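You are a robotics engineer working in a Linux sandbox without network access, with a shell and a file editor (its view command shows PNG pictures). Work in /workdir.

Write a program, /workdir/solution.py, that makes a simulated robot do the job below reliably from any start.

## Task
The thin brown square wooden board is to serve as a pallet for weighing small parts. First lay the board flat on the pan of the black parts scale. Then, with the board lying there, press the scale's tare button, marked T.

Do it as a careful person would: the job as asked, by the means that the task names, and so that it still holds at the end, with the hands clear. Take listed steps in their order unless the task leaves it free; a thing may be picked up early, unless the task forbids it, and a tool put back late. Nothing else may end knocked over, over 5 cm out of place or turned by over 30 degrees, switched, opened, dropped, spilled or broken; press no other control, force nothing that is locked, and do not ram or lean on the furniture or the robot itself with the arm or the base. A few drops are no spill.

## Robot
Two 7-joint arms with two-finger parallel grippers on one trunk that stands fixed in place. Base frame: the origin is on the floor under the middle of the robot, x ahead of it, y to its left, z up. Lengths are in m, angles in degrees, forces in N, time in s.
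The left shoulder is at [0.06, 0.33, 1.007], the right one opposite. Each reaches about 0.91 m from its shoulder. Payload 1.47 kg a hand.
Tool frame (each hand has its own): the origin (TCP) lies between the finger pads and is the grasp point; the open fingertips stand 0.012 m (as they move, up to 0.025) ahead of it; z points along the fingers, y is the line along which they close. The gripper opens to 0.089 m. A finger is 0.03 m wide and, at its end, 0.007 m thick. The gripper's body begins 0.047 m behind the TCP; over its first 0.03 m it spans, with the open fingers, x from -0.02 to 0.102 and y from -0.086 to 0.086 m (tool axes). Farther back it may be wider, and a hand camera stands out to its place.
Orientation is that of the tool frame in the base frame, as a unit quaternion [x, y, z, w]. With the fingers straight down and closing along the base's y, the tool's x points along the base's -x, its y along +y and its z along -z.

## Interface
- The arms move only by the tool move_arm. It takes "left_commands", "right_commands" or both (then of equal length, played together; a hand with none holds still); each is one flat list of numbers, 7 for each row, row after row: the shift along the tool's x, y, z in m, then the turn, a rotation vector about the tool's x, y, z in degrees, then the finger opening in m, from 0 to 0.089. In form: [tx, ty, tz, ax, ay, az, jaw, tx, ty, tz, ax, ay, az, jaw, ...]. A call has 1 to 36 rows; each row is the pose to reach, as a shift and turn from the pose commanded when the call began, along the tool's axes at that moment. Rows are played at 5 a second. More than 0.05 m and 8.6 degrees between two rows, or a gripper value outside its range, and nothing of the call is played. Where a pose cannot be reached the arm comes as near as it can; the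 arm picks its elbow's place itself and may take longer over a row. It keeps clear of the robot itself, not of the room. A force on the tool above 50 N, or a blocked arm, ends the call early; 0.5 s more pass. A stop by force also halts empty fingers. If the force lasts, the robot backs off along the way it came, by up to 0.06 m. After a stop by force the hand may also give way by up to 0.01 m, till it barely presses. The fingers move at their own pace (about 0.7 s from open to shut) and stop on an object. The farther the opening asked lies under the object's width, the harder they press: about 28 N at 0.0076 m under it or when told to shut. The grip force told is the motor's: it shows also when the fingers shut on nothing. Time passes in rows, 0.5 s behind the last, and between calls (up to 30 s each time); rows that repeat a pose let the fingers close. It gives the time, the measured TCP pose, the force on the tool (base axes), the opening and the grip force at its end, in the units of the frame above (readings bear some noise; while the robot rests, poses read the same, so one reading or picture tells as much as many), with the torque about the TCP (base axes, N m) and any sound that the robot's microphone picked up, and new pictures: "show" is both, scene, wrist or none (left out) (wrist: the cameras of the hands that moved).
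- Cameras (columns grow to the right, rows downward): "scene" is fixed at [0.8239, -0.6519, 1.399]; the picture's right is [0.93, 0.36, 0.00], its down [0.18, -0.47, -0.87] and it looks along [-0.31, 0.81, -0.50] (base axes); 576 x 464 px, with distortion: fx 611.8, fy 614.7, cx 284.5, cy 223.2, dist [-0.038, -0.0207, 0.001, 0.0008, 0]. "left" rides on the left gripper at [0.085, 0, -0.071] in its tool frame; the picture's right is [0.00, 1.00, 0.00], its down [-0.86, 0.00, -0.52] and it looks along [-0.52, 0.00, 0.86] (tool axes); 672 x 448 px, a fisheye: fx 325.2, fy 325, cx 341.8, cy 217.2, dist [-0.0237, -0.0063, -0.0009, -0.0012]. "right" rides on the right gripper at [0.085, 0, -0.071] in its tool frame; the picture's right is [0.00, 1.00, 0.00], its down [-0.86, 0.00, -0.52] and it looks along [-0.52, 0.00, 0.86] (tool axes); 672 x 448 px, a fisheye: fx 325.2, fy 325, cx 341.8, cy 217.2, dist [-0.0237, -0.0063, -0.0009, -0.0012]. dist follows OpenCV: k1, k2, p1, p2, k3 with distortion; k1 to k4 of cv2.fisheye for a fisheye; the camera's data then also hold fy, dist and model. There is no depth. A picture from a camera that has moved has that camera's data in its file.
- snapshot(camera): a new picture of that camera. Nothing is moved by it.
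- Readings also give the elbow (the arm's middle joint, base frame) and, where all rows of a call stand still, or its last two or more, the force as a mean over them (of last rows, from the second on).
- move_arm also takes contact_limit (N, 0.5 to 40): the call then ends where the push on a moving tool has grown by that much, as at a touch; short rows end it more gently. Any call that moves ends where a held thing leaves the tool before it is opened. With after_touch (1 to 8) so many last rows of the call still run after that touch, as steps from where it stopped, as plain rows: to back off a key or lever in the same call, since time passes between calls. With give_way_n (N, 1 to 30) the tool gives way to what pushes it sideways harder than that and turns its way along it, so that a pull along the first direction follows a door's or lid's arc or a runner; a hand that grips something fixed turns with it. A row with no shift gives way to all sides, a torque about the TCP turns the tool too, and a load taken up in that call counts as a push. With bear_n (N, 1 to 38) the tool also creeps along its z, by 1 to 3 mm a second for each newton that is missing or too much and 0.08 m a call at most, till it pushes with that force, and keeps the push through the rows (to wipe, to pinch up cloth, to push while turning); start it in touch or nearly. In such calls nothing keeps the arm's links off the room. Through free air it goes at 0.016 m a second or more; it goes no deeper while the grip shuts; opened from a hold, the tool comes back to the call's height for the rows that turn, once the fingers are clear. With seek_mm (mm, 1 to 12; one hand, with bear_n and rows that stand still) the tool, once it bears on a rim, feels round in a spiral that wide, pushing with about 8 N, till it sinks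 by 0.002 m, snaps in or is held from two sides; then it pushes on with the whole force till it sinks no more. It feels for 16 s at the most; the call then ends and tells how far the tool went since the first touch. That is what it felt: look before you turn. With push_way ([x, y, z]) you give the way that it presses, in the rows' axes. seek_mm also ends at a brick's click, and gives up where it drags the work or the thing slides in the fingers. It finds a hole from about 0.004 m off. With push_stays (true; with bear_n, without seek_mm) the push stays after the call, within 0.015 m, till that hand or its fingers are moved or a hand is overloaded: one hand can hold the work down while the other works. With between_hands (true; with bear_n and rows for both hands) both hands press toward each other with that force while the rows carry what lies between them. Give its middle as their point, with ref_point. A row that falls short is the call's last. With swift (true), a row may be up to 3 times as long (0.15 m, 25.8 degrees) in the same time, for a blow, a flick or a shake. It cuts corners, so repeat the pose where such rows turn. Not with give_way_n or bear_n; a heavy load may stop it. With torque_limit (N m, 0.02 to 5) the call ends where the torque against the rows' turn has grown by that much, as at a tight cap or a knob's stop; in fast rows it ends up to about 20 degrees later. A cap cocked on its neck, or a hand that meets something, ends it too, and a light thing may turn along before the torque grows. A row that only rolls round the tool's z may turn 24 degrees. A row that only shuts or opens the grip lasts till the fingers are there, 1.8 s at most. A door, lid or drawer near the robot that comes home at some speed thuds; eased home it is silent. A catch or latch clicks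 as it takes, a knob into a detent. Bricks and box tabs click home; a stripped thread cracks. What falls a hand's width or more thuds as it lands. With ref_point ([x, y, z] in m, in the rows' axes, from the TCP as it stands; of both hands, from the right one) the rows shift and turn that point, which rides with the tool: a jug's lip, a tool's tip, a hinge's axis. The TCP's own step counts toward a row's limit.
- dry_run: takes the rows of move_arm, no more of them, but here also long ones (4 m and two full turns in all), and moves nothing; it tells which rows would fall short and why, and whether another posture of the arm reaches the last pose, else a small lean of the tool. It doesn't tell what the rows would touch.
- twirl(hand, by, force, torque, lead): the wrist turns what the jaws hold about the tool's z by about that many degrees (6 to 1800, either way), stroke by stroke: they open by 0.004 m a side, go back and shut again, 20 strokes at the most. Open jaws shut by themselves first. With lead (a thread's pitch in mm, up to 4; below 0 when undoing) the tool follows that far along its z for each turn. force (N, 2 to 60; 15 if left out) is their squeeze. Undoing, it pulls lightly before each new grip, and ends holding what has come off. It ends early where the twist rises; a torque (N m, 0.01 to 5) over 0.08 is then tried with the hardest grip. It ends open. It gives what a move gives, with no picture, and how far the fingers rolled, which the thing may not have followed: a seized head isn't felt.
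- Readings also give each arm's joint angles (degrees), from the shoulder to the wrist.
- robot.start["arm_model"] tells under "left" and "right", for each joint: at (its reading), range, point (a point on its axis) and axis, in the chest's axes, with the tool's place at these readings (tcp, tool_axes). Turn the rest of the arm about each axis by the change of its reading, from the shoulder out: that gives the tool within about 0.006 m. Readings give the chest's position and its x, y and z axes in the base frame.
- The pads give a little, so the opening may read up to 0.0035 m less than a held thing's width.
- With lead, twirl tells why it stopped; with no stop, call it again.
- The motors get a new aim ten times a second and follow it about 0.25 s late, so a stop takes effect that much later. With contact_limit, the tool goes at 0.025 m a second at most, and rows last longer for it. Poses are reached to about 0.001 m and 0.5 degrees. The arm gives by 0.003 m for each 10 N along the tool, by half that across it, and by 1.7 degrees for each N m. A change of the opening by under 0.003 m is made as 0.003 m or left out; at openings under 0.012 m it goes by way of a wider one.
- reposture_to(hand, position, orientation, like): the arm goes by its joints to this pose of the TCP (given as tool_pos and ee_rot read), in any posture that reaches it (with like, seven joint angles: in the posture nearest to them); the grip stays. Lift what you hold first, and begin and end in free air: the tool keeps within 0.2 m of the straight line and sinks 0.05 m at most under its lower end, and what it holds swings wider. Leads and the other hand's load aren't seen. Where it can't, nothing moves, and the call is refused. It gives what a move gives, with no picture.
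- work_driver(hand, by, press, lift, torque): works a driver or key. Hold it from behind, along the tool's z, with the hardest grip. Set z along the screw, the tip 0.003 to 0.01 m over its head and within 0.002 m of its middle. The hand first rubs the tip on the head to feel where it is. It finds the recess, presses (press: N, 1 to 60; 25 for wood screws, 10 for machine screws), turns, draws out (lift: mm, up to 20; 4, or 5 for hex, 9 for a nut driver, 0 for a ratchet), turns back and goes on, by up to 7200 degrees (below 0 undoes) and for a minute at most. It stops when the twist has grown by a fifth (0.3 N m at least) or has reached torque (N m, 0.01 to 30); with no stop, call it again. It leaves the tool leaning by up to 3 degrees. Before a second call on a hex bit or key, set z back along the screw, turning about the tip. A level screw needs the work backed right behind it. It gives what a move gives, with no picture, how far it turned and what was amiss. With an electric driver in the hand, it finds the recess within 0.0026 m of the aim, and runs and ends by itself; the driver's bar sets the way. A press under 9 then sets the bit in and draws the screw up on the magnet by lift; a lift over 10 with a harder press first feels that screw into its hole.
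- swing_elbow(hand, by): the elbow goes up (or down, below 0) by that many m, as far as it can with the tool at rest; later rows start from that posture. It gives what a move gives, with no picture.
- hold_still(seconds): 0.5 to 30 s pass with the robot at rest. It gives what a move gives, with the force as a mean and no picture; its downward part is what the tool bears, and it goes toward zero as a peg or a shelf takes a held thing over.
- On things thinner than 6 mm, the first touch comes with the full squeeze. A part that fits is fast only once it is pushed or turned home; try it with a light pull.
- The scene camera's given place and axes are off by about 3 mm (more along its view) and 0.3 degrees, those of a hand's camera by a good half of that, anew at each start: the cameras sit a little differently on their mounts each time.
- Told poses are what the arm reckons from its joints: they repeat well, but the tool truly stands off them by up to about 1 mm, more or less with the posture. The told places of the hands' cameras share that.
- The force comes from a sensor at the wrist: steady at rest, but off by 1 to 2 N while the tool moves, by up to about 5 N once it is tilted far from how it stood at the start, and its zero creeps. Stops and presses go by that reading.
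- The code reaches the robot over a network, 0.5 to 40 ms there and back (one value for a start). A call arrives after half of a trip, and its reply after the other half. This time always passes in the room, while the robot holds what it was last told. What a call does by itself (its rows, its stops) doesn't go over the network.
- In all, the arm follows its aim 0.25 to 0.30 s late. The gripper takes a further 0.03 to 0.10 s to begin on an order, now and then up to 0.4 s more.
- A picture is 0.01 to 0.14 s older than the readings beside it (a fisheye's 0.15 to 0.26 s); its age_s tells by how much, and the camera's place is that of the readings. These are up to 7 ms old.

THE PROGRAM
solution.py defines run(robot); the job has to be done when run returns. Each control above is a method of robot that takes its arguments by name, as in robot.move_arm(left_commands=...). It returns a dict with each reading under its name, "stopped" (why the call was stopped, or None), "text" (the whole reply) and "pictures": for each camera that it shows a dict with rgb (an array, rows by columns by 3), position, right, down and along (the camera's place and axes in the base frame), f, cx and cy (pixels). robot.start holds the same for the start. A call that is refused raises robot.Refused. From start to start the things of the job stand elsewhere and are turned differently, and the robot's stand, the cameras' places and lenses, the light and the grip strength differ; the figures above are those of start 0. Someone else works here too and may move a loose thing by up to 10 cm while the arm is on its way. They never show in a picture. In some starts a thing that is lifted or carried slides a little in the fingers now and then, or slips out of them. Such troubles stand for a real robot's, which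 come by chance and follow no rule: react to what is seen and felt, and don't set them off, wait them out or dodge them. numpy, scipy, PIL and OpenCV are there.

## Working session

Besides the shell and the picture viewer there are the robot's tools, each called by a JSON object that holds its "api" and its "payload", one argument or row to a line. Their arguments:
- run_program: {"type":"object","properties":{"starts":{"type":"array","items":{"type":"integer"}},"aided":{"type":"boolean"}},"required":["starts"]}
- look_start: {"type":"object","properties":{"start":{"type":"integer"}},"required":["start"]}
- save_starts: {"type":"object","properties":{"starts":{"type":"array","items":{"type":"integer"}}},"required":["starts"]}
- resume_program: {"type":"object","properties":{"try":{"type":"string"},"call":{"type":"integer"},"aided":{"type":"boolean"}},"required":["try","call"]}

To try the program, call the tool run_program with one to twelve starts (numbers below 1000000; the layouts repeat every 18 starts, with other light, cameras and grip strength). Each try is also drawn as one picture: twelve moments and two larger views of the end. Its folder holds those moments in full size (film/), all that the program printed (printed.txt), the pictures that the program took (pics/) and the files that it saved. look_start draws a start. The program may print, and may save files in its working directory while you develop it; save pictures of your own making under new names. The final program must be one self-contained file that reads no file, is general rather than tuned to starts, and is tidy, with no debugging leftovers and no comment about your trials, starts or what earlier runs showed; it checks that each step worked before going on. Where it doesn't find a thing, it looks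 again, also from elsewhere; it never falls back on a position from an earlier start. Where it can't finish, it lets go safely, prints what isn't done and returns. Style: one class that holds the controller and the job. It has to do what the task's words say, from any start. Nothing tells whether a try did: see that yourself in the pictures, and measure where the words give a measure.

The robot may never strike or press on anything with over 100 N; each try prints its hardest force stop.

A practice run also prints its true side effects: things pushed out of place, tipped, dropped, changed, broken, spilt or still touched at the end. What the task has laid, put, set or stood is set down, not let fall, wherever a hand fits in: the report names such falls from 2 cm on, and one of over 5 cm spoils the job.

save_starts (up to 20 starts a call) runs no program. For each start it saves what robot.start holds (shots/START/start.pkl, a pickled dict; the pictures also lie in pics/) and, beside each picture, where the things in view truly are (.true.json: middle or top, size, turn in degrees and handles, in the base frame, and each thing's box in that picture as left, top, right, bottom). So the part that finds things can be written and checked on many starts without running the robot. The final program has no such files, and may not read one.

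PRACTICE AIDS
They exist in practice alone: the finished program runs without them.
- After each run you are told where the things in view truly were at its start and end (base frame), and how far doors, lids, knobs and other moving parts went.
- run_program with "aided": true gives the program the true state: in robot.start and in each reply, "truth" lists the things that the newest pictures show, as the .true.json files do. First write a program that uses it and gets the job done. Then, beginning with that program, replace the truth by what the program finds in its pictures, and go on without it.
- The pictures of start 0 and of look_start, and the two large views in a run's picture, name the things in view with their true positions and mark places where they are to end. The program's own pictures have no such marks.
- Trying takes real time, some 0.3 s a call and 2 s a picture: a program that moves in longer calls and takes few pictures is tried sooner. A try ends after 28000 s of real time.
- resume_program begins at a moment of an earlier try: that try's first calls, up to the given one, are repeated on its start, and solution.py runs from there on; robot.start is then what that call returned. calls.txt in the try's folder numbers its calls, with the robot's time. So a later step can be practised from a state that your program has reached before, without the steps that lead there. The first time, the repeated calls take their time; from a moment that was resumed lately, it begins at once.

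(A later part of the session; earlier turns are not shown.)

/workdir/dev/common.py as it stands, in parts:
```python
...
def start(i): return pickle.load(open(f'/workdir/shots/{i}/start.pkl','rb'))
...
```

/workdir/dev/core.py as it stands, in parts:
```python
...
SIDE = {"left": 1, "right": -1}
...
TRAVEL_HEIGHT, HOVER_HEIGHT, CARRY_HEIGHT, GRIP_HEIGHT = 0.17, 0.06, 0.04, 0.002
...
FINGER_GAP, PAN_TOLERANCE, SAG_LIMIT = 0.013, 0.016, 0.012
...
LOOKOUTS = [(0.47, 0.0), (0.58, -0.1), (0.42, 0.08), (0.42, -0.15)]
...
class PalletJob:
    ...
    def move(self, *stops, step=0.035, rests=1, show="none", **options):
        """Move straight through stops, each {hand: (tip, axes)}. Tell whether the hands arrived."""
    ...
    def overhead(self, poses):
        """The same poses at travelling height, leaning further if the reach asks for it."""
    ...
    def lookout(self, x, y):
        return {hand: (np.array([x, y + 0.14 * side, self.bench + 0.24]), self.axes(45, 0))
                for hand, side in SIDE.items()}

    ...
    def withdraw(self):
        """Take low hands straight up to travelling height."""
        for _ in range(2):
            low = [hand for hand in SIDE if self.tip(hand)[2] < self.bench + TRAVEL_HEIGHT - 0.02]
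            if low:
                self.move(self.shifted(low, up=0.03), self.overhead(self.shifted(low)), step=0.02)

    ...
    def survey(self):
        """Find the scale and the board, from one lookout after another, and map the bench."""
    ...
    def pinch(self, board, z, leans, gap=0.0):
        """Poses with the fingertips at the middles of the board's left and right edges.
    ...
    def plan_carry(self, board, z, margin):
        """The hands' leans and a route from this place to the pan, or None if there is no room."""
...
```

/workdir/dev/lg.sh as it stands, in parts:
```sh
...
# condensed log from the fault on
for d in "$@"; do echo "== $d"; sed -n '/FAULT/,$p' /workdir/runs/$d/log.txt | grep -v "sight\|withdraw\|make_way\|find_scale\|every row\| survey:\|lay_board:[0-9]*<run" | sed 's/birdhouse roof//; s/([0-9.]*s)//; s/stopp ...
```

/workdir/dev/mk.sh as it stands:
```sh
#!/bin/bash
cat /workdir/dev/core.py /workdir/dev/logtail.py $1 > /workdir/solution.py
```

{"api": "run_program", "payload": {
  "starts": [216,217,218,219,220,221,222,223,224]
}}

```text
start 216: the program ran to its end; ended at 107 s after 45 calls; force stops 0; side effects: none; picture: runs/017_start216/film.png
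truly, at the start (base frame, m): birdhouse roof middle [0.51, -0.088, 0.865], turned -149.0 degrees; parts scale pan top [0.798, 0.08, 0.878], turned -90.0 degrees; parts scale tare button middle [0.694, 0.025, 0.879], slid to -0.0 (shut 0.0, open 0.002); enamel can middle [0.6, 0.24, 0.921], turned -90.0 degrees; wax tin middle [0.54, -0.26, 0.873], turned -90.0 degrees
truly, at the end (base frame, m): birdhouse roof middle [0.8, 0.079, 0.883], turned -180.0 degrees; parts scale pan top [0.798, 0.08, 0.878], turned -90.0 degrees; parts scale tare button middle [0.694, 0.025, 0.879], slid to -0.0 (shut 0.0, open 0.002); enamel can middle [0.6, 0.24, 0.921], turned -90.0 degrees; wax tin middle [0.54, -0.26, 0.873], turned -90.0 degrees; parts scale middle [0.78, 0.08, 0.869], turned -90.0 degrees; paint mixer timer middle [0.654, 0.46, 0.91], turned to 0.0 degrees (shut 0.0, open 270.0); paint mixer door middle [0.671, 0.526, 1.121], turned to 0.0 degrees (shut 0.0, open 105.0)
truly, parts that move: parts scale tare button slides from 0 (shut) to 2 (open) mm: -0 at the start, -0 to 2 on the way, -0 at the end; paint mixer door turns from 0 (shut) to 105 (open) degrees: 0 at the start, 0 to 0 on the way, 0 at the end; paint mixer timer turns from 0 (shut) to 270 (open) degrees: 0 at the start, 0 to 0 on the way, 0 at the end; 22 mm bearing drawer slides from 0 (shut) to 115 (open) mm: 0 at the start, 0 to 0 on the way, 0 at the end; 26 mm bearing drawer slides from 0 (shut) to 115 (open) mm: 0 at the start, 0 to 0 on the way, 0 at the end; M12 washer drawer slides from 0 (shut) to 115 (open) mm: 0 at the start, 0 to 0 on the way, 0 at the end; 28 mm bearing drawer slides from 0 (shut) to 115 (open) mm: 0 at the start, 0 to 0 on the way, 0 at the end; M14 washer drawer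 slides from 0 (shut) to 115 (open) mm: 0 at the start, 0 to 0 on the way, 0 at the end
Done: the board lies on the pan and the scale is tared.

start 217: the program ran to its end; ended at 105 s after 45 calls; force stops 0; side effects: none; picture: runs/017_start217/film.png
truly, at the start (base frame, m): birdhouse roof middle [0.483, 0.074, 0.865], turned -92.0 degrees; parts scale pan top [0.748, 0.08, 0.878], turned -90.0 degrees; parts scale tare button middle [0.644, 0.025, 0.879], slid to -0.0 (shut 0.0, open 0.002); enamel can middle [0.55, 0.24, 0.921], turned -90.0 degrees; wax tin middle [0.49, -0.26, 0.873], turned -90.0 degrees; paint mixer timer middle [0.604, 0.46, 0.91], turned to 0.0 degrees (shut 0.0, open 270.0); parts scale middle [0.73, 0.08, 0.869], turned -90.0 degrees
truly, at the end (base frame, m): birdhouse roof middle [0.749, 0.083, 0.883], turned -89.0 degrees; parts scale pan top [0.748, 0.08, 0.878], turned -90.0 degrees; parts scale tare button middle [0.644, 0.025, 0.879], slid to -0.0 (shut 0.0, open 0.002); enamel can middle [0.55, 0.24, 0.921], turned -90.0 degrees; wax tin middle [0.49, -0.26, 0.873], turned -90.0 degrees; parts scale middle [0.73, 0.08, 0.869], turned -90.0 degrees; paint mixer timer middle [0.604, 0.46, 0.91], turned to 0.0 degrees (shut 0.0, open 270.0); paint mixer door middle [0.621, 0.526, 1.121], turned to 0.0 degrees (shut 0.0, open 105.0); shop rag middle [0.67, -0.399, 0.861], its own corners [[0.538, -0.365, 0.861], [0.54, -0.367, 0.863], [0.775, -0.32, 0.863], [0.774, -0.318, 0.861]], 52% lying open
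truly, parts that move: parts scale tare button slides from 0 (shut) to 2 (open) mm: -0 at the start, -0 to 2 on the way, -0 at the end; paint mixer timer turns from 0 (shut) to 270 (open) degrees: 0 at the start, 0 to 0 on the way, 0 at the end; paint mixer door turns from 0 (shut) to 105 (open) degrees: 0 at the start, 0 to 0 on the way, 0 at the end; 16 mm bearing drawer slides from 0 (shut) to 115 (open) mm: 0 at the start, 0 to 0 on the way, 0 at the end; M6 washer drawer slides from 0 (shut) to 115 (open) mm: 0 at the start, 0 to 0 on the way, 0 at the end; 19 mm bearing drawer slides from 0 (shut) to 115 (open) mm: 0 at the start, 0 to 0 on the way, 0 at the end; M8 washer drawer slides from 0 (shut) to 115 (open) mm: 0 at the start, 0 to 0 on the way, 0 at the end; 22 mm bearing drawer slides from 0 (shut) to 115 (open) mm: 0 at the start, 0 to 0 on the way, 0 at the end
Done: the board lies on the pan and the scale is tared.

start 218: the program ran to its end; ended at 110 s after 45 calls; force stops 0; side effects: none; picture: runs/017_start218/film.png
truly, at the start (base frame, m): birdhouse roof middle [0.519, 0.078, 0.865], turned 115.0 degrees; parts scale pan top [0.798, 0.08, 0.878], turned -90.0 degrees; parts scale tare button middle [0.694, 0.025, 0.879], slid to -0.0 (shut 0.0, open 0.002); enamel can middle [0.6, 0.24, 0.921], turned -90.0 degrees; wax tin middle [0.54, -0.26, 0.873], turned -90.0 degrees; paint mixer timer middle [0.654, 0.46, 0.91], turned to 0.0 degrees (shut 0.0, open 270.0); paint mixer door middle [0.671, 0.526, 1.121], turned to 0.0 degrees (shut 0.0, open 105.0)
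truly, at the end (base frame, m): birdhouse roof middle [0.799, 0.082, 0.883], turned 91.0 degrees; parts scale pan top [0.798, 0.08, 0.878], turned -90.0 degrees; parts scale tare button middle [0.694, 0.025, 0.879], slid to -0.0 (shut 0.0, open 0.002); enamel can middle [0.6, 0.24, 0.921], turned -90.0 degrees; wax tin middle [0.54, -0.26, 0.873], turned -90.0 degrees; parts scale middle [0.78, 0.08, 0.869], turned -90.0 degrees; paint mixer timer middle [0.654, 0.46, 0.91], turned to 0.0 degrees (shut 0.0, open 270.0); paint mixer door middle [0.671, 0.526, 1.121], turned to 0.0 degrees (shut 0.0, open 105.0); shop rag middle [0.72, -0.399, 0.861], its own corners [[0.588, -0.365, 0.861], [0.59, -0.367, 0.863], [0.825, -0.32, 0.863], [0.824, -0.318, 0.861]], 52% lying open
truly, parts that move: parts scale tare button slides from 0 (shut) to 2 (open) mm: -0 at the start, -0 to 2 on the way, -0 at the end; paint mixer timer turns from 0 (shut) to 270 (open) degrees: 0 at the start, 0 to 0 on the way, 0 at the end; paint mixer door turns from 0 (shut) to 105 (open) degrees: 0 at the start, 0 to 0 on the way, 0 at the end; 16 mm bearing drawer slides from 0 (shut) to 115 (open) mm: 0 at the start, 0 to 0 on the way, 0 at the end; 19 mm bearing drawer slides from 0 (shut) to 115 (open) mm: 0 at the start, 0 to 0 on the way, 0 at the end; M8 washer drawer slides from 0 (shut) to 115 (open) mm: 0 at the start, 0 to 0 on the way, 0 at the end; M6 washer drawer slides from 0 (shut) to 115 (open) mm: 0 at the start, 0 to 0 on the way, 0 at the end; 22 mm bearing drawer slides from 0 (shut) to 115 (open) mm: 0 at the start, 0 to 0 on the way, 0 at the end
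Done: the board lies on the pan and the scale is tared.

start 219: the program ran to its end; ended at 88 s after 34 calls; force stops 0; side effects: none; picture: runs/017_start219/film.png
truly, at the start (base frame, m): birdhouse roof middle [0.707, -0.166, 0.865], turned -2.0 degrees; parts scale pan top [0.798, 0.08, 0.878], turned -90.0 degrees; parts scale tare button middle [0.694, 0.025, 0.879], slid to -0.0 (shut 0.0, open 0.002); enamel can middle [0.6, 0.24, 0.921], turned -90.0 degrees; wax pad middle [0.54, -0.7, 0.874]; paint mixer timer middle [0.654, 0.46, 0.91], turned to 0.0 degrees (shut 0.0, open 270.0); paint mixer door middle [0.671, 0.526, 1.121], turned to 0.0 degrees (shut 0.0, open 105.0)
truly, at the end (base frame, m): birdhouse roof middle [0.798, 0.081, 0.883], turned 0.0 degrees; parts scale pan top [0.798, 0.08, 0.878], turned -90.0 degrees; parts scale tare button middle [0.694, 0.025, 0.879], slid to -0.0 (shut 0.0, open 0.002); enamel can middle [0.6, 0.24, 0.921], turned -90.0 degrees; wax tin middle [0.54, -0.26, 0.873], turned -90.0 degrees; parts scale middle [0.78, 0.08, 0.869], turned -90.0 degrees; paint mixer timer middle [0.654, 0.46, 0.91], turned to 0.0 degrees (shut 0.0, open 270.0); paint mixer door middle [0.671, 0.526, 1.121], turned to 0.0 degrees (shut 0.0, open 105.0)
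truly, parts that move: parts scale tare button slides from 0 (shut) to 2 (open) mm: -0 at the start, -0 to 2 on the way, -0 at the end; paint mixer timer turns from 0 (shut) to 270 (open) degrees: 0 at the start, 0 to 0 on the way, 0 at the end; paint mixer door turns from 0 (shut) to 105 (open) degrees: 0 at the start, 0 to 0 on the way, 0 at the end; 22 mm bearing drawer slides from 0 (shut) to 115 (open) mm: 0 at the start, 0 to 0 on the way, 0 at the end; 19 mm bearing drawer slides from 0 (shut) to 115 (open) mm: 0 at the start, 0 to 0 on the way, 0 at the end; 28 mm bearing drawer slides from 0 (shut) to 115 (open) mm: 0 at the start, 0 to 0 on the way, 0 at the end; 26 mm bearing drawer slides from 0 (shut) to 115 (open) mm: 0 at the start, 0 to 0 on the way, 0 at the end; 16 mm bearing drawer slides from 0 (shut) to 115 (open) mm: 0 at the start, 0 to 0 on the way, 0 at the end
Done: the board lies on the pan and the scale is tared.

start 220: the program ran to its end; ended at 88 s after 34 calls; force stops 0; side effects: none; picture: runs/017_start220/film.png
truly, at the start (base frame, m): birdhouse roof middle [0.542, 0.035, 0.865], turned 1.0 degrees; parts scale pan top [0.848, 0.08, 0.878], turned -90.0 degrees; parts scale tare button middle [0.744, 0.025, 0.879], slid to -0.0 (shut 0.0, open 0.002); wax tin middle [0.59, -0.26, 0.873], turned -90.0 degrees; enamel can middle [0.65, 0.24, 0.921], turned -90.0 degrees
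truly, at the end (base frame, m): birdhouse roof middle [0.847, 0.08, 0.883], turned 1.0 degrees; parts scale pan top [0.848, 0.08, 0.878], turned -90.0 degrees; parts scale tare button middle [0.744, 0.025, 0.879], slid to -0.0 (shut 0.0, open 0.002); enamel can middle [0.65, 0.24, 0.921], turned -90.0 degrees; wax tin middle [0.59, -0.26, 0.873], turned -90.0 degrees
truly, parts that move: parts scale tare button slides from 0 (shut) to 2 (open) mm: -0 at the start, -0 to 2 on the way, -0 at the end; paint mixer door turns from 0 (shut) to 105 (open) degrees: 0 at the start, 0 to 0 on the way, 0 at the end; paint mixer timer turns from 0 (shut) to 270 (open) degrees: 0 at the start, 0 to 0 on the way, 0 at the end; knobs drawer slides from 0 (shut) to 408 (open) mm: 0 at the start, 0 to 0 on the way, 0 at the end; shims drawer slides from 0 (shut) to 408 (open) mm: 0 at the start, 0 to 0 on the way, 0 at the end; 22 mm bearing drawer slides from 0 (shut) to 115 (open) mm: 0 at the start, 0 to 0 on the way, 0 at the end; 19 mm bearing drawer slides from 0 (shut) to 115 (open) mm: 0 at the start, 0 to 0 on the way, 0 at the end; M10 washer drawer slides from 0 (shut) to 115 (open) mm: 0 at the start, 0 to 0 on the way, 0 at the end
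Done: the board lies on the pan and the scale is tared.

start 221: the program ran to its end; ended at 109 s after 45 calls; force stops 0; side effects: none; picture: runs/017_start221/film.png
truly, at the start (base frame, m): birdhouse roof middle [0.727, -0.155, 0.865], turned -3.0 degrees; parts scale pan top [0.798, 0.13, 0.878], turned -90.0 degrees; parts scale tare button middle [0.694, 0.075, 0.879], slid to -0.0 (shut 0.0, open 0.002); enamel can middle [0.6, 0.29, 0.921], turned -90.0 degrees; wax pad middle [0.54, -0.65, 0.874]; paint mixer timer middle [0.654, 0.51, 0.91], turned to 0.0 degrees (shut 0.0, open 270.0); bag of screws middle [0.6, -0.85, 0.867], turned -80.0 degrees; parts scale middle [0.78, 0.13, 0.869], turned -90.0 degrees; paint mixer door middle [0.671, 0.576, 1.121], turned to 0.0 degrees (shut 0.0, open 105.0)
truly, at the end (base frame, m): birdhouse roof middle [0.798, 0.134, 0.883], turned 2.0 degrees; parts scale pan top [0.798, 0.13, 0.878], turned -90.0 degrees; parts scale tare button middle [0.694, 0.075, 0.879], slid to -0.0 (shut 0.0, open 0.002); wax tin middle [0.54, -0.21, 0.873], turned -90.0 degrees; enamel can middle [0.6, 0.29, 0.921], turned -90.0 degrees; parts scale middle [0.78, 0.13, 0.869], turned -90.0 degrees; shop rag middle [0.72, -0.349, 0.861], its own corners [[0.588, -0.315, 0.861], [0.59, -0.317, 0.863], [0.825, -0.27, 0.863], [0.824, -0.268, 0.861]], 52% lying open
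truly, parts that move: parts scale tare button slides from 0 (shut) to 2 (open) mm: -0 at the start, -0 to 2 on the way, -0 at the end; paint mixer timer turns from 0 (shut) to 270 (open) degrees: 0 at the start, 0 to 0 on the way, 0 at the end; paint mixer door turns from 0 (shut) to 105 (open) degrees: 0 at the start, 0 to 0 on the way, 0 at the end; 26 mm bearing drawer slides from 0 (shut) to 115 (open) mm: 0 at the start, 0 to 0 on the way, 0 at the end; 22 mm bearing drawer slides from 0 (shut) to 115 (open) mm: 0 at the start, 0 to 0 on the way, 0 at the end; 28 mm bearing drawer slides from 0 (shut) to 115 (open) mm: 0 at the start, 0 to 0 on the way, 0 at the end; M12 washer drawer slides from 0 (shut) to 115 (open) mm: 0 at the start, 0 to 0 on the way, 0 at the end; M10 washer drawer slides from 0 (shut) to 115 (open) mm: 0 at the start, 0 to 0 on the way, 0 at the end
Done: the board lies on the pan and the scale is tared.

start 222: the program ran to its end; ended at 86 s after 34 calls; force stops 0; side effects: none; picture: runs/017_start222/film.png
truly, at the start (base frame, m): birdhouse roof middle [0.694, -0.154, 0.865], turned 109.0 degrees; parts scale pan top [0.798, 0.08, 0.878], turned -90.0 degrees; parts scale tare button middle [0.694, 0.025, 0.879], slid to -0.0 (shut 0.0, open 0.002); enamel can middle [0.6, 0.24, 0.921], turned -90.0 degrees; wax pad middle [0.54, -0.7, 0.874]
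truly, at the end (base frame, m): birdhouse roof middle [0.798, 0.082, 0.883], turned 90.0 degrees; parts scale pan top [0.798, 0.08, 0.878], turned -90.0 degrees; parts scale tare button middle [0.694, 0.025, 0.879], slid to -0.0 (shut 0.0, open 0.002); enamel can middle [0.6, 0.24, 0.921], turned -90.0 degrees; wax tin middle [0.54, -0.26, 0.873], turned -90.0 degrees; parts scale middle [0.78, 0.08, 0.869], turned -90.0 degrees; paint mixer timer middle [0.654, 0.46, 0.91], turned to 0.0 degrees (shut 0.0, open 270.0); paint mixer door middle [0.671, 0.526, 1.121], turned to 0.0 degrees (shut 0.0, open 105.0)
truly, parts that move: parts scale tare button slides from 0 (shut) to 2 (open) mm: -0 at the start, -0 to 2 on the way, -0 at the end; paint mixer door turns from 0 (shut) to 105 (open) degrees: 0 at the start, 0 to 0 on the way, 0 at the end; paint mixer timer turns from 0 (shut) to 270 (open) degrees: 0 at the start, 0 to 0 on the way, 0 at the end; 26 mm bearing drawer slides from 0 (shut) to 115 (open) mm: 0 at the start, 0 to 0 on the way, 0 at the end; 28 mm bearing drawer slides from 0 (shut) to 115 (open) mm: 0 at the start, 0 to 0 on the way, 0 at the end; 22 mm bearing drawer slides from 0 (shut) to 115 (open) mm: 0 at the start, 0 to 0 on the way, 0 at the end; 32 mm bearing drawer slides from 0 (shut) to 115 (open) mm: 0 at the start, 0 to 0 on the way, 0 at the end; M12 washer drawer slides from 0 (shut) to 115 (open) mm: 0 at the start, 0 to 0 on the way, 0 at the end
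Done: the board lies on the pan and the scale is tared.

start 223: the program ran to its end; ended at 69 s after 41 calls; force stops 0; side effects: none; picture: runs/017_start223/film.png
truly, at the start (base frame, m): birdhouse roof middle [0.594, 0.025, 0.865], turned 22.0 degrees; parts scale pan top [0.848, 0.08, 0.878], turned -90.0 degrees; parts scale tare button middle [0.744, 0.025, 0.879], slid to -0.0 (shut 0.0, open 0.002); wax tin middle [0.59, -0.26, 0.873], turned -90.0 degrees; enamel can middle [0.65, 0.24, 0.921], turned -90.0 degrees
truly, at the end (base frame, m): birdhouse roof middle [0.787, -0.007, 0.883], turned -3.0 degrees; parts scale pan top [0.848, 0.08, 0.878], turned -90.0 degrees; enamel can middle [0.65, 0.24, 0.921], turned -90.0 degrees; wax tin middle [0.59, -0.26, 0.873], turned -90.0 degrees
truly, parts that move: parts scale tare button slides from 0 (shut) to 2 (open) mm: -0 at the start, -0 to 0.2 on the way, -0 at the end; paint mixer door turns from 0 (shut) to 105 (open) degrees: 0 at the start, 0 to 0 on the way, 0 at the end; paint mixer timer turns from 0 (shut) to 270 (open) degrees: 0 at the start, 0 to 0 on the way, 0 at the end; knobs drawer slides from 0 (shut) to 408 (open) mm: 0 at the start, 0 to 0 on the way, 0 at the end; shims drawer slides from 0 (shut) to 408 (open) mm: 0 at the start, 0 to 0 on the way, 0 at the end; bits drawer slides from 0 (shut) to 408 (open) mm: 0 at the start, 0 to 0 on the way, 0 at the end; 22 mm bearing drawer slides from 0 (shut) to 115 (open) mm: 0 at the start, 0 to 0 on the way, 0 at the end; 26 mm bearing drawer slides from 0 (shut) to 115 (open) mm: 0 at the start, 0 to 0 on the way, 0 at the end
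Not done: laying the board on the pan and taring the scale (there is no room to take the board).

start 224: the program ran to its end; ended at 109 s after 45 calls; force stops 0; side effects: none; picture: runs/017_start224/film.png
truly, at the start (base frame, m): birdhouse roof middle [0.638, -0.203, 0.865], turned 4.0 degrees; parts scale pan top [0.748, 0.08, 0.878], turned -90.0 degrees; parts scale tare button middle [0.644, 0.025, 0.879], slid to -0.0 (shut 0.0, open 0.002); enamel can middle [0.55, 0.24, 0.921], turned -90.0 degrees; wax tin middle [0.49, -0.26, 0.873], turned -90.0 degrees; parts scale middle [0.73, 0.08, 0.869], turned -90.0 degrees; paint mixer timer middle [0.604, 0.46, 0.91], turned to 0.0 degrees (shut 0.0, open 270.0); paint mixer door middle [0.621, 0.526, 1.121], turned to 0.0 degrees (shut 0.0, open 105.0)
truly, at the end (base frame, m): birdhouse roof middle [0.748, 0.08, 0.883], turned 1.0 degrees; parts scale pan top [0.748, 0.08, 0.878], turned -90.0 degrees; parts scale tare button middle [0.644, 0.025, 0.879], slid to -0.0 (shut 0.0, open 0.002); enamel can middle [0.55, 0.24, 0.921], turned -90.0 degrees; wax tin middle [0.49, -0.26, 0.873], turned -90.0 degrees; parts scale middle [0.73, 0.08, 0.869], turned -90.0 degrees; paint mixer timer middle [0.604, 0.46, 0.91], turned to 0.0 degrees (shut 0.0, open 270.0); paint mixer door middle [0.621, 0.526, 1.121], turned to 0.0 degrees (shut 0.0, open 105.0); shop rag middle [0.67, -0.399, 0.861], its own corners [[0.539, -0.365, 0.861], [0.54, -0.367, 0.863], [0.775, -0.32, 0.863], [0.775, -0.318, 0.861]], 52% lying open
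truly, parts that move: parts scale tare button slides from 0 (shut) to 2 (open) mm: -0 at the start, -0 to 2 on the way, -0 at the end; paint mixer timer turns from 0 (shut) to 270 (open) degrees: 0 at the start, 0 to 0 on the way, 0 at the end; paint mixer door turns from 0 (shut) to 105 (open) degrees: 0 at the start, 0 to 0 on the way, 0 at the end; 26 mm bearing drawer slides from 0 (shut) to 115 (open) mm: 0 at the start, 0 to 0 on the way, 0 at the end; 22 mm bearing drawer slides from 0 (shut) to 115 (open) mm: 0 at the start, 0 to 0 on the way, 0 at the end; 28 mm bearing drawer slides from 0 (shut) to 115 (open) mm: 0 at the start, 0 to 0 on the way, 0 at the end; M12 washer drawer slides from 0 (shut) to 115 (open) mm: 0 at the start, 0 to 0 on the way, 0 at the end; M10 washer drawer slides from 0 (shut) to 115 (open) mm: 0 at the start, 0 to 0 on the way, 0 at the end
Done: the board lies on the pan and the scale is tared.
```

View /workdir/runs/017_start223/film.png

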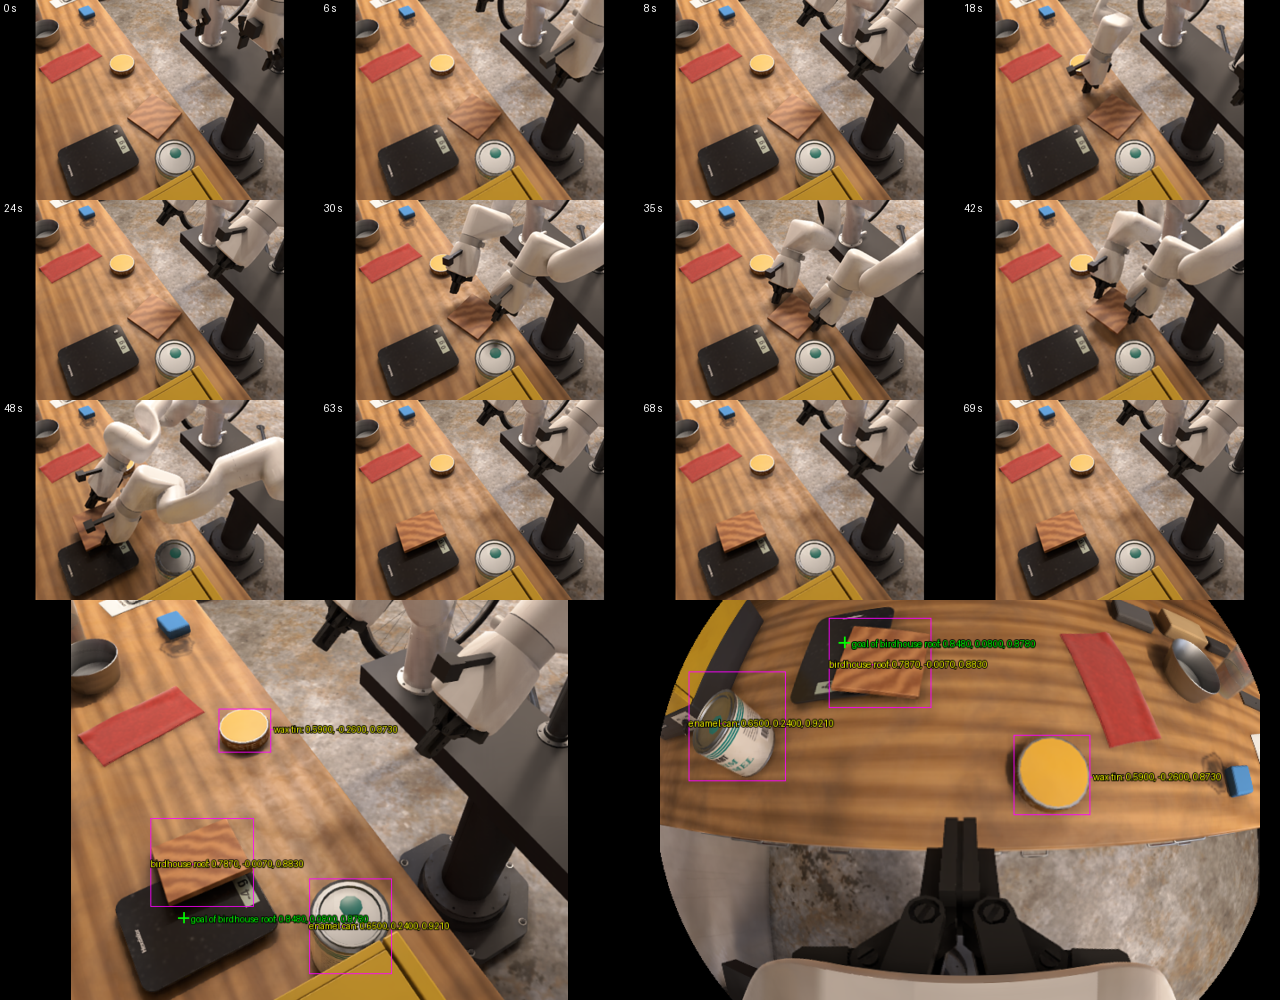

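```bash
cd /workdir && cat runs/017_start223/calls.txt | tr '\n' ';'; ls runs/017_start223/pics | grep png | tr '\n' ' '; dev/mk.sh
```

```text
1 5.6 s move_arm;2 7.6 s move_arm;3 13.1 s move_arm;4 15.7 s move_arm;5 18.4 s move_arm;6 21.1 s move_arm;7 23.5 s move_arm;8 26.4 s move_arm;9 26.6 s dry_run;10 29.7 s move_arm;11 31.8 s move_arm;12 33.7 s move_arm;13 35.1 s move_arm;14 37.0 s move_arm;15 39.1 s move_arm;16 41.7 s move_arm;17 44.5 s move_arm;18 48.3 s move_arm;19 49.8 s move_arm;20 52.5 s move_arm;21 54.5 s move_arm;22 55.7 s move_arm;23 57.0 s move_arm;24 58.5 s move_arm;25 59.2 s move_arm;26 62.7 s move_arm;27 66.3 s move_arm;28 66.5 s dry_run;29 66.6 s dry_run;30 67.0 s dry_run;31 67.5 s dry_run;32 67.6 s dry_run;33 67.7 s dry_run;34 68.1 s dry_run;35 68.2 s dry_run;36 68.3 s dry_run;37 68.7 s dry_run;38 68.9 s dry_run;39 69.1 s dry_run;40 69.3 s dry_run;41 69.4 s dry_run;000_left.png 000_right.png 000_scene.png 003_left.png 003_right.png 003_scene.png 010_left.png 010_right.png 010_scene.png 013_left.png 013_right.png 013_scene.png 016_left.png 016_right.png 016_scene.png 019_left.png 019_right.png 021_left.png 021_right.png 022_left.png 022_right.png 024_left.png 024_right.png 032_left.png 032_right.png 032_scene.png 
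```

{"api": "run_program", "payload": {
  "starts": [223],
  "aided": true
}}

```text
start 223: the program ran to its end; ended at 69 s after 48 calls; force stops 0; side effects: none; picture: runs/018_start223/film.png
truly, at the start (base frame, m): birdhouse roof middle [0.594, 0.025, 0.865], turned 22.0 degrees; parts scale pan top [0.848, 0.08, 0.878], turned -90.0 degrees; parts scale tare button middle [0.744, 0.025, 0.879], slid to -0.0 (shut 0.0, open 0.002); wax tin middle [0.59, -0.26, 0.873], turned -90.0 degrees; enamel can middle [0.65, 0.24, 0.921], turned -90.0 degrees
truly, at the end (base frame, m): birdhouse roof middle [0.786, -0.007, 0.883], turned -3.0 degrees; parts scale pan top [0.848, 0.08, 0.878], turned -90.0 degrees; enamel can middle [0.65, 0.24, 0.921], turned -90.0 degrees; wax tin middle [0.59, -0.26, 0.873], turned -90.0 degrees
truly, parts that move: parts scale tare button slides from 0 (shut) to 2 (open) mm: -0 at the start, -0 to 0.2 on the way, -0 at the end; paint mixer door turns from 0 (shut) to 105 (open) degrees: 0 at the start, 0 to 0 on the way, 0 at the end; paint mixer timer turns from 0 (shut) to 270 (open) degrees: 0 at the start, 0 to 0 on the way, 0 at the end; knobs drawer slides from 0 (shut) to 408 (open) mm: 0 at the start, 0 to 0 on the way, 0 at the end; shims drawer slides from 0 (shut) to 408 (open) mm: 0 at the start, 0 to 0 on the way, 0 at the end; bits drawer slides from 0 (shut) to 408 (open) mm: 0 at the start, 0 to 0 on the way, 0 at the end; 22 mm bearing drawer slides from 0 (shut) to 115 (open) mm: 0 at the start, 0 to 0 on the way, 0 at the end; 26 mm bearing drawer slides from 0 (shut) to 115 (open) mm: 0 at the start, 0 to 0 on the way, 0 at the end
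Not done: laying the board on the pan and taring the scale (there is no room to take the board).
```

```bash
cd /workdir && sed -n '/^9 dry/,$p' runs/018_start223/log.txt | sed 's/birdhouse roof//; s/([0-9.]*s)//; s/np.float64//g; s/  */ /g' | cut -c1-420 | head -48; python3 - <<'E'
import pickle
for n in (18,19):
    d=pickle.load(open('/workdir/runs/018_start223/v%d.pkl'%n,'rb')); print(d['state']['text'])
E
```

```text
9 dry every row is in reach
10 close_in:728<carry_board:790 t29 l[559 104 921] r[626 -60 920] F[1 0 0] F[0 0 0] 
 find_board [ 0.596 0.026 21. ] err [2.5 0.8] -1.0 
11 close_in:734<carry_board:790 t32 l[557 106 883] r[625 -59 883] F[0 0 0] F[0 0 0] 
12 feel_down:235<close_in:736 t33 l[558 106 862] r[625 -59 863] F[0 0 0] F[0 0 0] 
13 close_in:739<carry_board:790 t35 l[558 106 862] r[623 -59 862] F[0 0 0] F[0 0 0] 
 find_board [ 0.597 0.025 21.5 ] err [ 2.8 -0.2] -0.5 
14 close_in:742<carry_board:790 t37 l[560 98 864] r[622 -50 863] F[0 0 0] F[0 0 0] 
15 carry:717<carry_board:794 t39 l[565 92 863] r[621 -48 863] F[-5 11 2] F[ 4 -10 1] 
16 carry:717<carry_to:750 t41 l[562 93 899] r[619 -46 902] F[-4 12 -1] F[ 4 -11 0] 
 TRUTH [0.596 0.023 0.865] -> [0.594 0.025 0.903] 21.0 21.0
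 find_board [ 0.594 0.027 20.5 ] err [-0.1 2. ] -0.5 
 hangs_well True 
17 carry:717<carry_to:750 t44 l[624 86 902] r[667 -58 903] F[-3 11 -1] F[ 3 -11 0] 
 TRUTH [0.594 0.025 0.903] -> [0.649 0.015 0.905] 21.0 16.0
 find_board [ 0.652 0.015 16. ] err [2.8 0.2] 0.0 
 hangs_well True 
18 carry:717<carry_to:750 t48 l[779 65 902] r[780 -85 906] F[ 0 12 -1] F[ 0 -12 0] right hand out of reach, approached as far as the arm can: row 12 (row 12: the arm is stretched; short by 0.005 m and 1.0 degrees)
 TRUTH [0.649 0.015 0.905] -> [ 0.783 -0.01 0.906] 16.0 -1.0
 find_board [ 0.786 -0.012 0.5 ] err [ 3. -2.] 1.5 
 hangs_well True 
19 carry:717<carry_to:750 t49 l[785 69 902] r[780 -81 905] F[ 1 9 -1] F[ 0 -8 0] right hand out of reach, approached as far as the arm can: row 1 (row 1: the arm is stretched; short by 0.011 m and 0.0 degrees)
 TRUTH [ 0.783 -0.01 0.906] -> [ 0.786 -0.006 0.906] -1.0 -3.0
 find_board [ 0.788 -0.007 -3.5 ] err [ 1.9 -0.9] -0.5 
 centre_over_pan True 
20 carry:717<set_down:779 t52 l[785 69 883] r[780 -81 886] F[ 1 12 -1] F[ 0 -12 0] 
 TRUTH [ 0.786 -0.006 0.906] -> [ 0.786 -0.006 0.887] -3.0 -3.0
21 carry:717<set_down:781 t54 l[786 70 882] r[781 -82 881] F[0 2 1] F[ 0 -2 1] stopped in row 8 (left hand): the force on the tool changed by as much as w heard: click
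22 set_down:783<carry_board:802 t55 l[786 77 881] r[780 -88 881] F[0 0 0] F[0 0 0] 
23 set_down:783<carry_board:802 t56 l[786 85 881] r[780 -97 882] F[1 0 0] F[0 0 0] 
24 withdraw:231<survey:464 t58 l[786 85 951] r[779 -97 930] F[1 0 0] F[0 0 0] right hand out of reach, approached as far as the arm can: row 4 (row 4: the arm is stretched; short by 0.021 m and 0.0 degrees)
25 withdraw:231<survey:464 t59 l[786 85 965] r[778 -98 934] F[1 0 0] F[0 0 0] right hand out of reach, approached as far as the arm can: row 1 (row 1: the arm is stretched; short by 0.012 m and 0.0 degrees)
26 survey:467<lay_board:825 t62 l[ 470 140 1101] r[ 469 -140 1100] F[1 0 0] F[0 0 0] 
 find_scale None 
 find_covered_scale [0.832 0.088 0. ] 
 find_board [ 0.799 0.003 -13. ] err [12.8 10.4] -10.0 
27 lay_board:815<run:893 t65 l[ 470 140 1101] r[ 470 -140 1101] F[1 0 0] F[0 0 0] 
28 dry right hand would fall short: row 1, 2, 5, 6 (row 1: the arm is stretched; short by 0.029 m and 1.0 degrees; another posture of the arm reaches the last pose)
29 dry right hand would fall short: row 1, 2, 5, 6 (row 1: the arm is stretched; short by 0.053 m and 1.0 degrees; another posture of the arm reaches the last pose)
30 dry right hand would fall short: row 5, 6 (row 5: the arm is stretched; short by 0.023 m and 0.0 degrees; another posture of the arm reaches the last pose)
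31 dry right hand would fall short: row 5, 6 (row 5: the arm is stretched; short by 0.02 m and 0.0 degrees; another posture of the arm reaches the last pose)
32 dry every row is in reach
33 dry right hand would fall short: row 6 (row 6: the arm is stretched; short by 0.112 m and 0.0 degrees; another posture of the arm reaches the last pose)
34 dry right hand would fall short: row 1, 2, 5, 6 (row 1: the arm is stretched; short by 0.032 m and 1.0 degrees; another posture of the arm reaches the last pose)
35 dry right hand would fall short: row 5, 6 (row 5: the arm is stretched; short by 0.047 m and 0.0 degrees; another posture of the arm reaches the last pose)
36 dry right hand would fall short: row 1, 2, 4, 5, 6 (row 1: the arm is stretched; short by 0.056 m and 1.0 degrees; another posture of the arm reaches the last pose)
37 dry right hand would fall short: row 1, 2, 5, 6 (row 1: the arm is stretched; short by 0.029 m and 1.0 degrees; another posture of the arm reaches the last pose)
38 dry right hand would fall short: row 5, 6 (row 5: the arm is stretched; short by 0.042 m and 0.0 degrees; another posture of the arm reaches the last pose)
clock: 48.0
left_tool_pos: [0.7804, 0.0681, 0.9301]
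left_ee_rot: [0.965, -0.003, 0.255, 0.057]
left_contact_force: [0.2, 12.5, -0.7]
left_torque: [0.3, 0.02, 0.0]
left_opening: 0.0
left_finger_force: 22.7
left_joint angles: [13.0, 42.9, 11.1, 73.6, -18.9, 34.9, 31.5]
left_elbow: [0.2889, 0.2669, 1.1869]
right_tool_pos: [0.7736, -0.088, 0.9334]
right_ee_rot: [0.921, 0.039, 0.383, -0.059]
right_contact_force: [-0.2, -12.3, 0.3]
right_torque: [-0.32, 0.04, -0.07]
right_opening: 0.0
right_finger_force: 23.0
right_joint angles: [12.3, 68.4, 54.1, 30.3, 108.3, -52.0, -140.8]
right_elbow: [0.3278, -0.2278, 1.0858]
right hand out of reach, approached as far as the arm can: row 12 (row 12: the arm is stretched; short by 0.005 m and 1.0 degrees)
left joints allow a turn about the tool's z of: [220.0, -170.0]
right joints allow a turn about the tool's z of: [320.0, -40.0]
chest position: [-0.0, 0.0002, 1.0071]
chest axes: [[1.0, -0.0001, 0.0], [0.0001, 1.0, 0.0], [0.0, 0.0, 1.0]]
clock: 49.4
left_tool_pos: [0.7859, 0.0726, 0.9306]
left_ee_rot: [0.965, -0.005, 0.256, 0.06]
left_contact_force: [0.8, 8.8, -0.6]
left_torque: [0.16, 0.1, -0.04]
left_opening: 0.0
left_finger_force: 22.5
left_joint angles: [12.2, 43.6, 11.6, 72.5, -18.3, 35.0, 30.1]
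left_elbow: [0.2919, 0.2688, 1.1838]
right_tool_pos: [0.7731, -0.084, 0.9328]
right_ee_rot: [0.921, 0.039, 0.382, -0.061]
right_contact_force: [-0.2, -8.3, 0.1]
right_torque: [-0.21, 0.01, -0.05]
right_opening: 0.0
right_finger_force: 22.6
right_joint angles: [13.2, 69.3, 55.0, 28.2, 108.0, -52.4, -142.0]
right_elbow: [0.3271, -0.2232, 1.0821]
right hand out of reach, approached as far as the arm can: row 1 (row 1: the arm is stretched; short by 0.011 m and 0.0 degrees)
left joints allow a turn about the tool's z of: [220.0, -170.0]
right joints allow a turn about the tool's z of: [320.0, -40.0]
chest position: [-0.0, 0.0002, 1.0071]
chest axes: [[1.0, 0.0, 0.0], [0.0, 1.0, 0.0], [0.0, 0.0, 1.0]]
```

```bash
cd /workdir && python3 - <<'E'
import pickle,glob,numpy as np
for r in ('018_start223','016_start100'):
  print(r)
  for f in sorted(glob.glob('runs/%s/v*.pkl'%r)):
    d=pickle.load(open(f,'rb')); s=d['state']
    print(f[-7:-4],d['tag'][:12].ljust(12),np.round(s['left_joint angles']).astype(int),np.round(s['right_joint angles']).astype(int))
# all runs: wrist joints
print()
for r in sorted(glob.glob('runs/01[1-8]*')):
    J={'left':[],'right':[]}
    for f in sorted(glob.glob(r+'/v*.pkl')):
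        d=pickle.load(open(f,'rb'))
        if 'state' in d:
            for h in J: J[h].append(d['state'][h+'_joint angles'])
    if J['left']: print(r[5:],*['%s j5 %4.0f..%4.0f j6 %4.0f..%4.0f'%(h[0],*[g(np.array(J[h])[:,k]) for k in(4,5) for g in(min,max)]) for h in J])
d=pickle.load(open('shots/0/start.pkl','rb')); print(d['arm_model']['right'])
E
```

```text
018_start223
v02 survey:467   [ 30 -33   2 138 -34  40  52] [ 16 -34  14 139 -22  37  43]
v07 survey:467   [ 32 -33   1 137 -34  41  52] [ 16 -35  14 139 -22  37  43]
v10 close_in:728 [ 27   2   0 127 -35  29  74] [ 22  13  10 122  58  -1 -52]
v13 close_in:739 [ 27   8  -1 130 -45  21  84] [  19   22   15  111  112   -5 -108]
v16 carry:717    [ 27   6   1 126 -38  29  78] [  -5   26   47  106  110  -20 -112]
v17 carry:717    [ 23  15   2 115 -31  27  64] [  -4   35   47   94  109  -28 -114]
v18 carry:717    [ 13  43  11  74 -19  35  32] [  12   68   54   30  108  -52 -141]
v19 carry:717    [ 12  44  12  72 -18  35  30] [  13   69   55   28  108  -52 -142]
v26 survey:467   [ 16 -34  14 139 -22  37  44] [ -13  -13   48  105  158  -48 -133]
016_start100
v02 survey:460   [ 25 -33   7 138 -30  39  49] [ 24 -33   8 138 -29  38  49]
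v07 survey:460   [ 23 -34   8 138 -28  38  48] [ 22 -34   9 139 -28  38  48]
v10 close_in:716 [ 19  10  26 115 -44  49 102] [ 56   9 -43 123  54  29 -63]
v13 close_in:727 [ 21  16  24 117 -52  44 110] [ 51  15 -37 124  70  27 -76]
v16 carry:705    [ 22  16  25 111 -47  50 104] [ 56   8 -39 126  56  24 -63]
v17 carry:705    [ 13  24  23 102 -46  38  80] [ 55  22 -40 113  56  21 -45]
v18 carry:705    [  4  44  28  76 -38  38  44] [ 55  42 -46  92  50  26 -15]
v19 carry:705    [  3  59  29  50 -33  46  28] [ 39  66 -44  46  43  43   5]
v25 survey:460   [  1 -38  26 139  -6  35  32] [ 152   52 -134  138   33   40    3]
v27 inspect_scal [  5 -45   1 133  -2  67   7] [ 68  43 -60  76  31  52  12]
v33 inspect_scal [  5 -45   1 133  -2  67   7] [ 68  43 -60  76  31  52  12]

011_start26 l j5  -33..  -8 j6   36..  69 r j5  -30..  -6 j6   22..  52
011_start27 l j5  -40.. -11 j6   36..  68 r j5  -43..   6 j6   15..  50
011_start28 l j5  -72..  21 j6   24..  88 r j5  -82..  80 j6   -5..  69
011_start29 l j5  -31.. -10 j6   22..  69 r j5  -62.. -13 j6   22..  68
011_start30 l j5  -37..  -7 j6   28..  67 r j5  -30.. -13 j6   21..  68
011_start31 l j5  -47..   3 j6   22..  73 r j5  -48.. -12 j6   23..  68
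012_start28 l j5  -55..   7 j6   34..  67 r j5  -24..  66 j6   28..  50
012_start32 l j5  -42..  14 j6   14..  70 r j5  -35..  -8 j6   15..  54
012_start34 l j5  -39..  31 j6   24..  73 r j5  -40.. -14 j6   31..  52
012_start35 l j5  -40..  -1 j6   22..  68 r j5  -41..  11 j6   14..  47
013_start45 l j5  -33..  -1 j6   32..  67 r j5  -50..  31 j6   19..  50
013_start50 l j5  -28..   2 j6   13..  44 r j5  -32..  -8 j6   14..  47
013_start52 l j5  -58..  31 j6   24..  83 r j5  -36..  24 j6   26..  55
013_start53 l j5  -26..  -4 j6   20..  69 r j5  -41..  17 j6   14..  69
014_start39 l j5  -38..   6 j6   34..  67 r j5  -62..  31 j6   29..  62
014_start42 l j5  -56..  22 j6   34..  68 r j5  -62..  44 j6   38..  61
014_start43 l j5  -34..  -8 j6   24..  68 r j5  -35..  70 j6   -2..  54
014_start50 l j5  -32..   4 j6   12..  68 r j5  -35..  -9 j6   15..  69
014_start51 l j5  -39..  -6 j6   31..  44 r j5  -65..  58 j6   15..  74
015_start51 l j5  -39..  -2 j6   31..  67 r j5  -66..  57 j6   17..  65
015_start62 l j5  -36..   1 j6   34..  68 r j5  -35..  16 j6   17..  48
015_start69 l j5  -40..  -5 j6   30..  67 r j5  -34..  57 j6   17..  55
016_start100 l j5  -52..  -2 j6   35..  67 r j5  -29..  70 j6   21..  52
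016_start101 l j5  -44..  18 j6   13..  73 r j5  -39.. -12 j6   11..  68
016_start102 l j5  -40..  -7 j6   18..  68 r j5  -38..   5 j6   12..  68
016_start103 l j5  -47..  21 j6   13..  74 r j5  -41..  -9 j6   10..  68
016_start104 l j5  -41..  15 j6   15..  70 r j5  -34..  -8 j6   15..  54
016_start105 l j5  -34..  10 j6   32..  67 r j5  -59..  50 j6   13..  58
018_start223 l j5  -45.. -18 j6   21..  41 r j5  -22.. 158 j6  -52..  37
{'at': [57.93, -19.67, -19.16, 101.64, -6.39, 96.99, -140.9], 'range': [[-175.0, 175.0], [-116.0, 118.0], [-175.0, 175.0], [-3.0, 181.0], [-175.0, 175.0], [-95.0, 178.0], [-175.0, 175.0]], 'point': [[0.06, -0.33, 0.0], [0.06, -0.33, 0.0], [0.0076, -0.4136, 0.2759], [0.047, -0.3831, 0.2926], [0.3093, -0.1817, 0.4106], [0.3093, -0.1817, 0.4106], [0.3683, -0.1338, 0.3136]], 'axis': [[0.0, 0.0, 1.0], [-0.8474, 0.531, 0.0], [-0.1787, -0.2852, 0.9417], [-0.6363, 0.7635, 0.1105], [0.7711, 0.6251, 0.1214], [-0.6297, 0.7768, 0.0], [-0.0003, -0.0002, -1.0]], 'slides': [False, False, False, False, False, False, False], 'tcp': [0.3683, -0.1339, 0.1638], 'tool_axes': [[-1.0, 0.0012, 0.0003], [0.0012, 1.0, -0.0002], [-0.0003, -0.0002, -1.0]]}
```

```bash
cd /workdir/dev && cat > e5.py <<'E'
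def MAIN(j):
    log=j.robot.log
    j.bench=.86; j.bench_felt=True; j.survey()
    def J(t): print(t,*[np.round(j.state[h+'_joint angles']).astype(int).tolist() for h in SIDE],*[np.round(j.state[h+'_elbow'],2).tolist() for h in SIDE])
    J('lookout')
    leans,route=j.plan_carry(j.board,j.bench,.012); print(leans,np.round(route,3).tolist())
    z=j.bench
    def tour():
        hover=j.pinch(j.board,z+HOVER_HEIGHT,leans,FINGER_GAP)
        j.move(j.overhead(hover)); J(' over')
        j.move(hover); J(' hover')
        j.move(j.pinch(j.board,z+.02,leans,FINGER_GAP),step=.01); J(' low')
        for p in route:
            ok=j.move(j.pinch(p,z+.045,leans,0.012),step=.012); J(' route %s'%ok)
        j.withdraw(); j.move(j.lookout(*LOOKOUTS[0])); J(' back')
    def unflip():
        for h in SIDE:
            if j.state[h+'_joint angles'][5]<0:
                try:
                    j.state=j.robot.reposture_to(hand=h,position=list(j.state[h+'_tool_pos']),orientation=list(j.state[h+'_ee_rot']),like=[20,-34,10,138,-25,38,45])
                    J('unflip')
                except j.robot.Refused as e: print('refused',e)
    tour(); unflip()
    for by in (-.04,-.08):
        for h in SIDE: j.state=j.robot.swing_elbow(hand=h,by=by)
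        J('swung %s'%by); tour(); unflip()
E
./mk.sh e5.py
```

```text
(no output)
```

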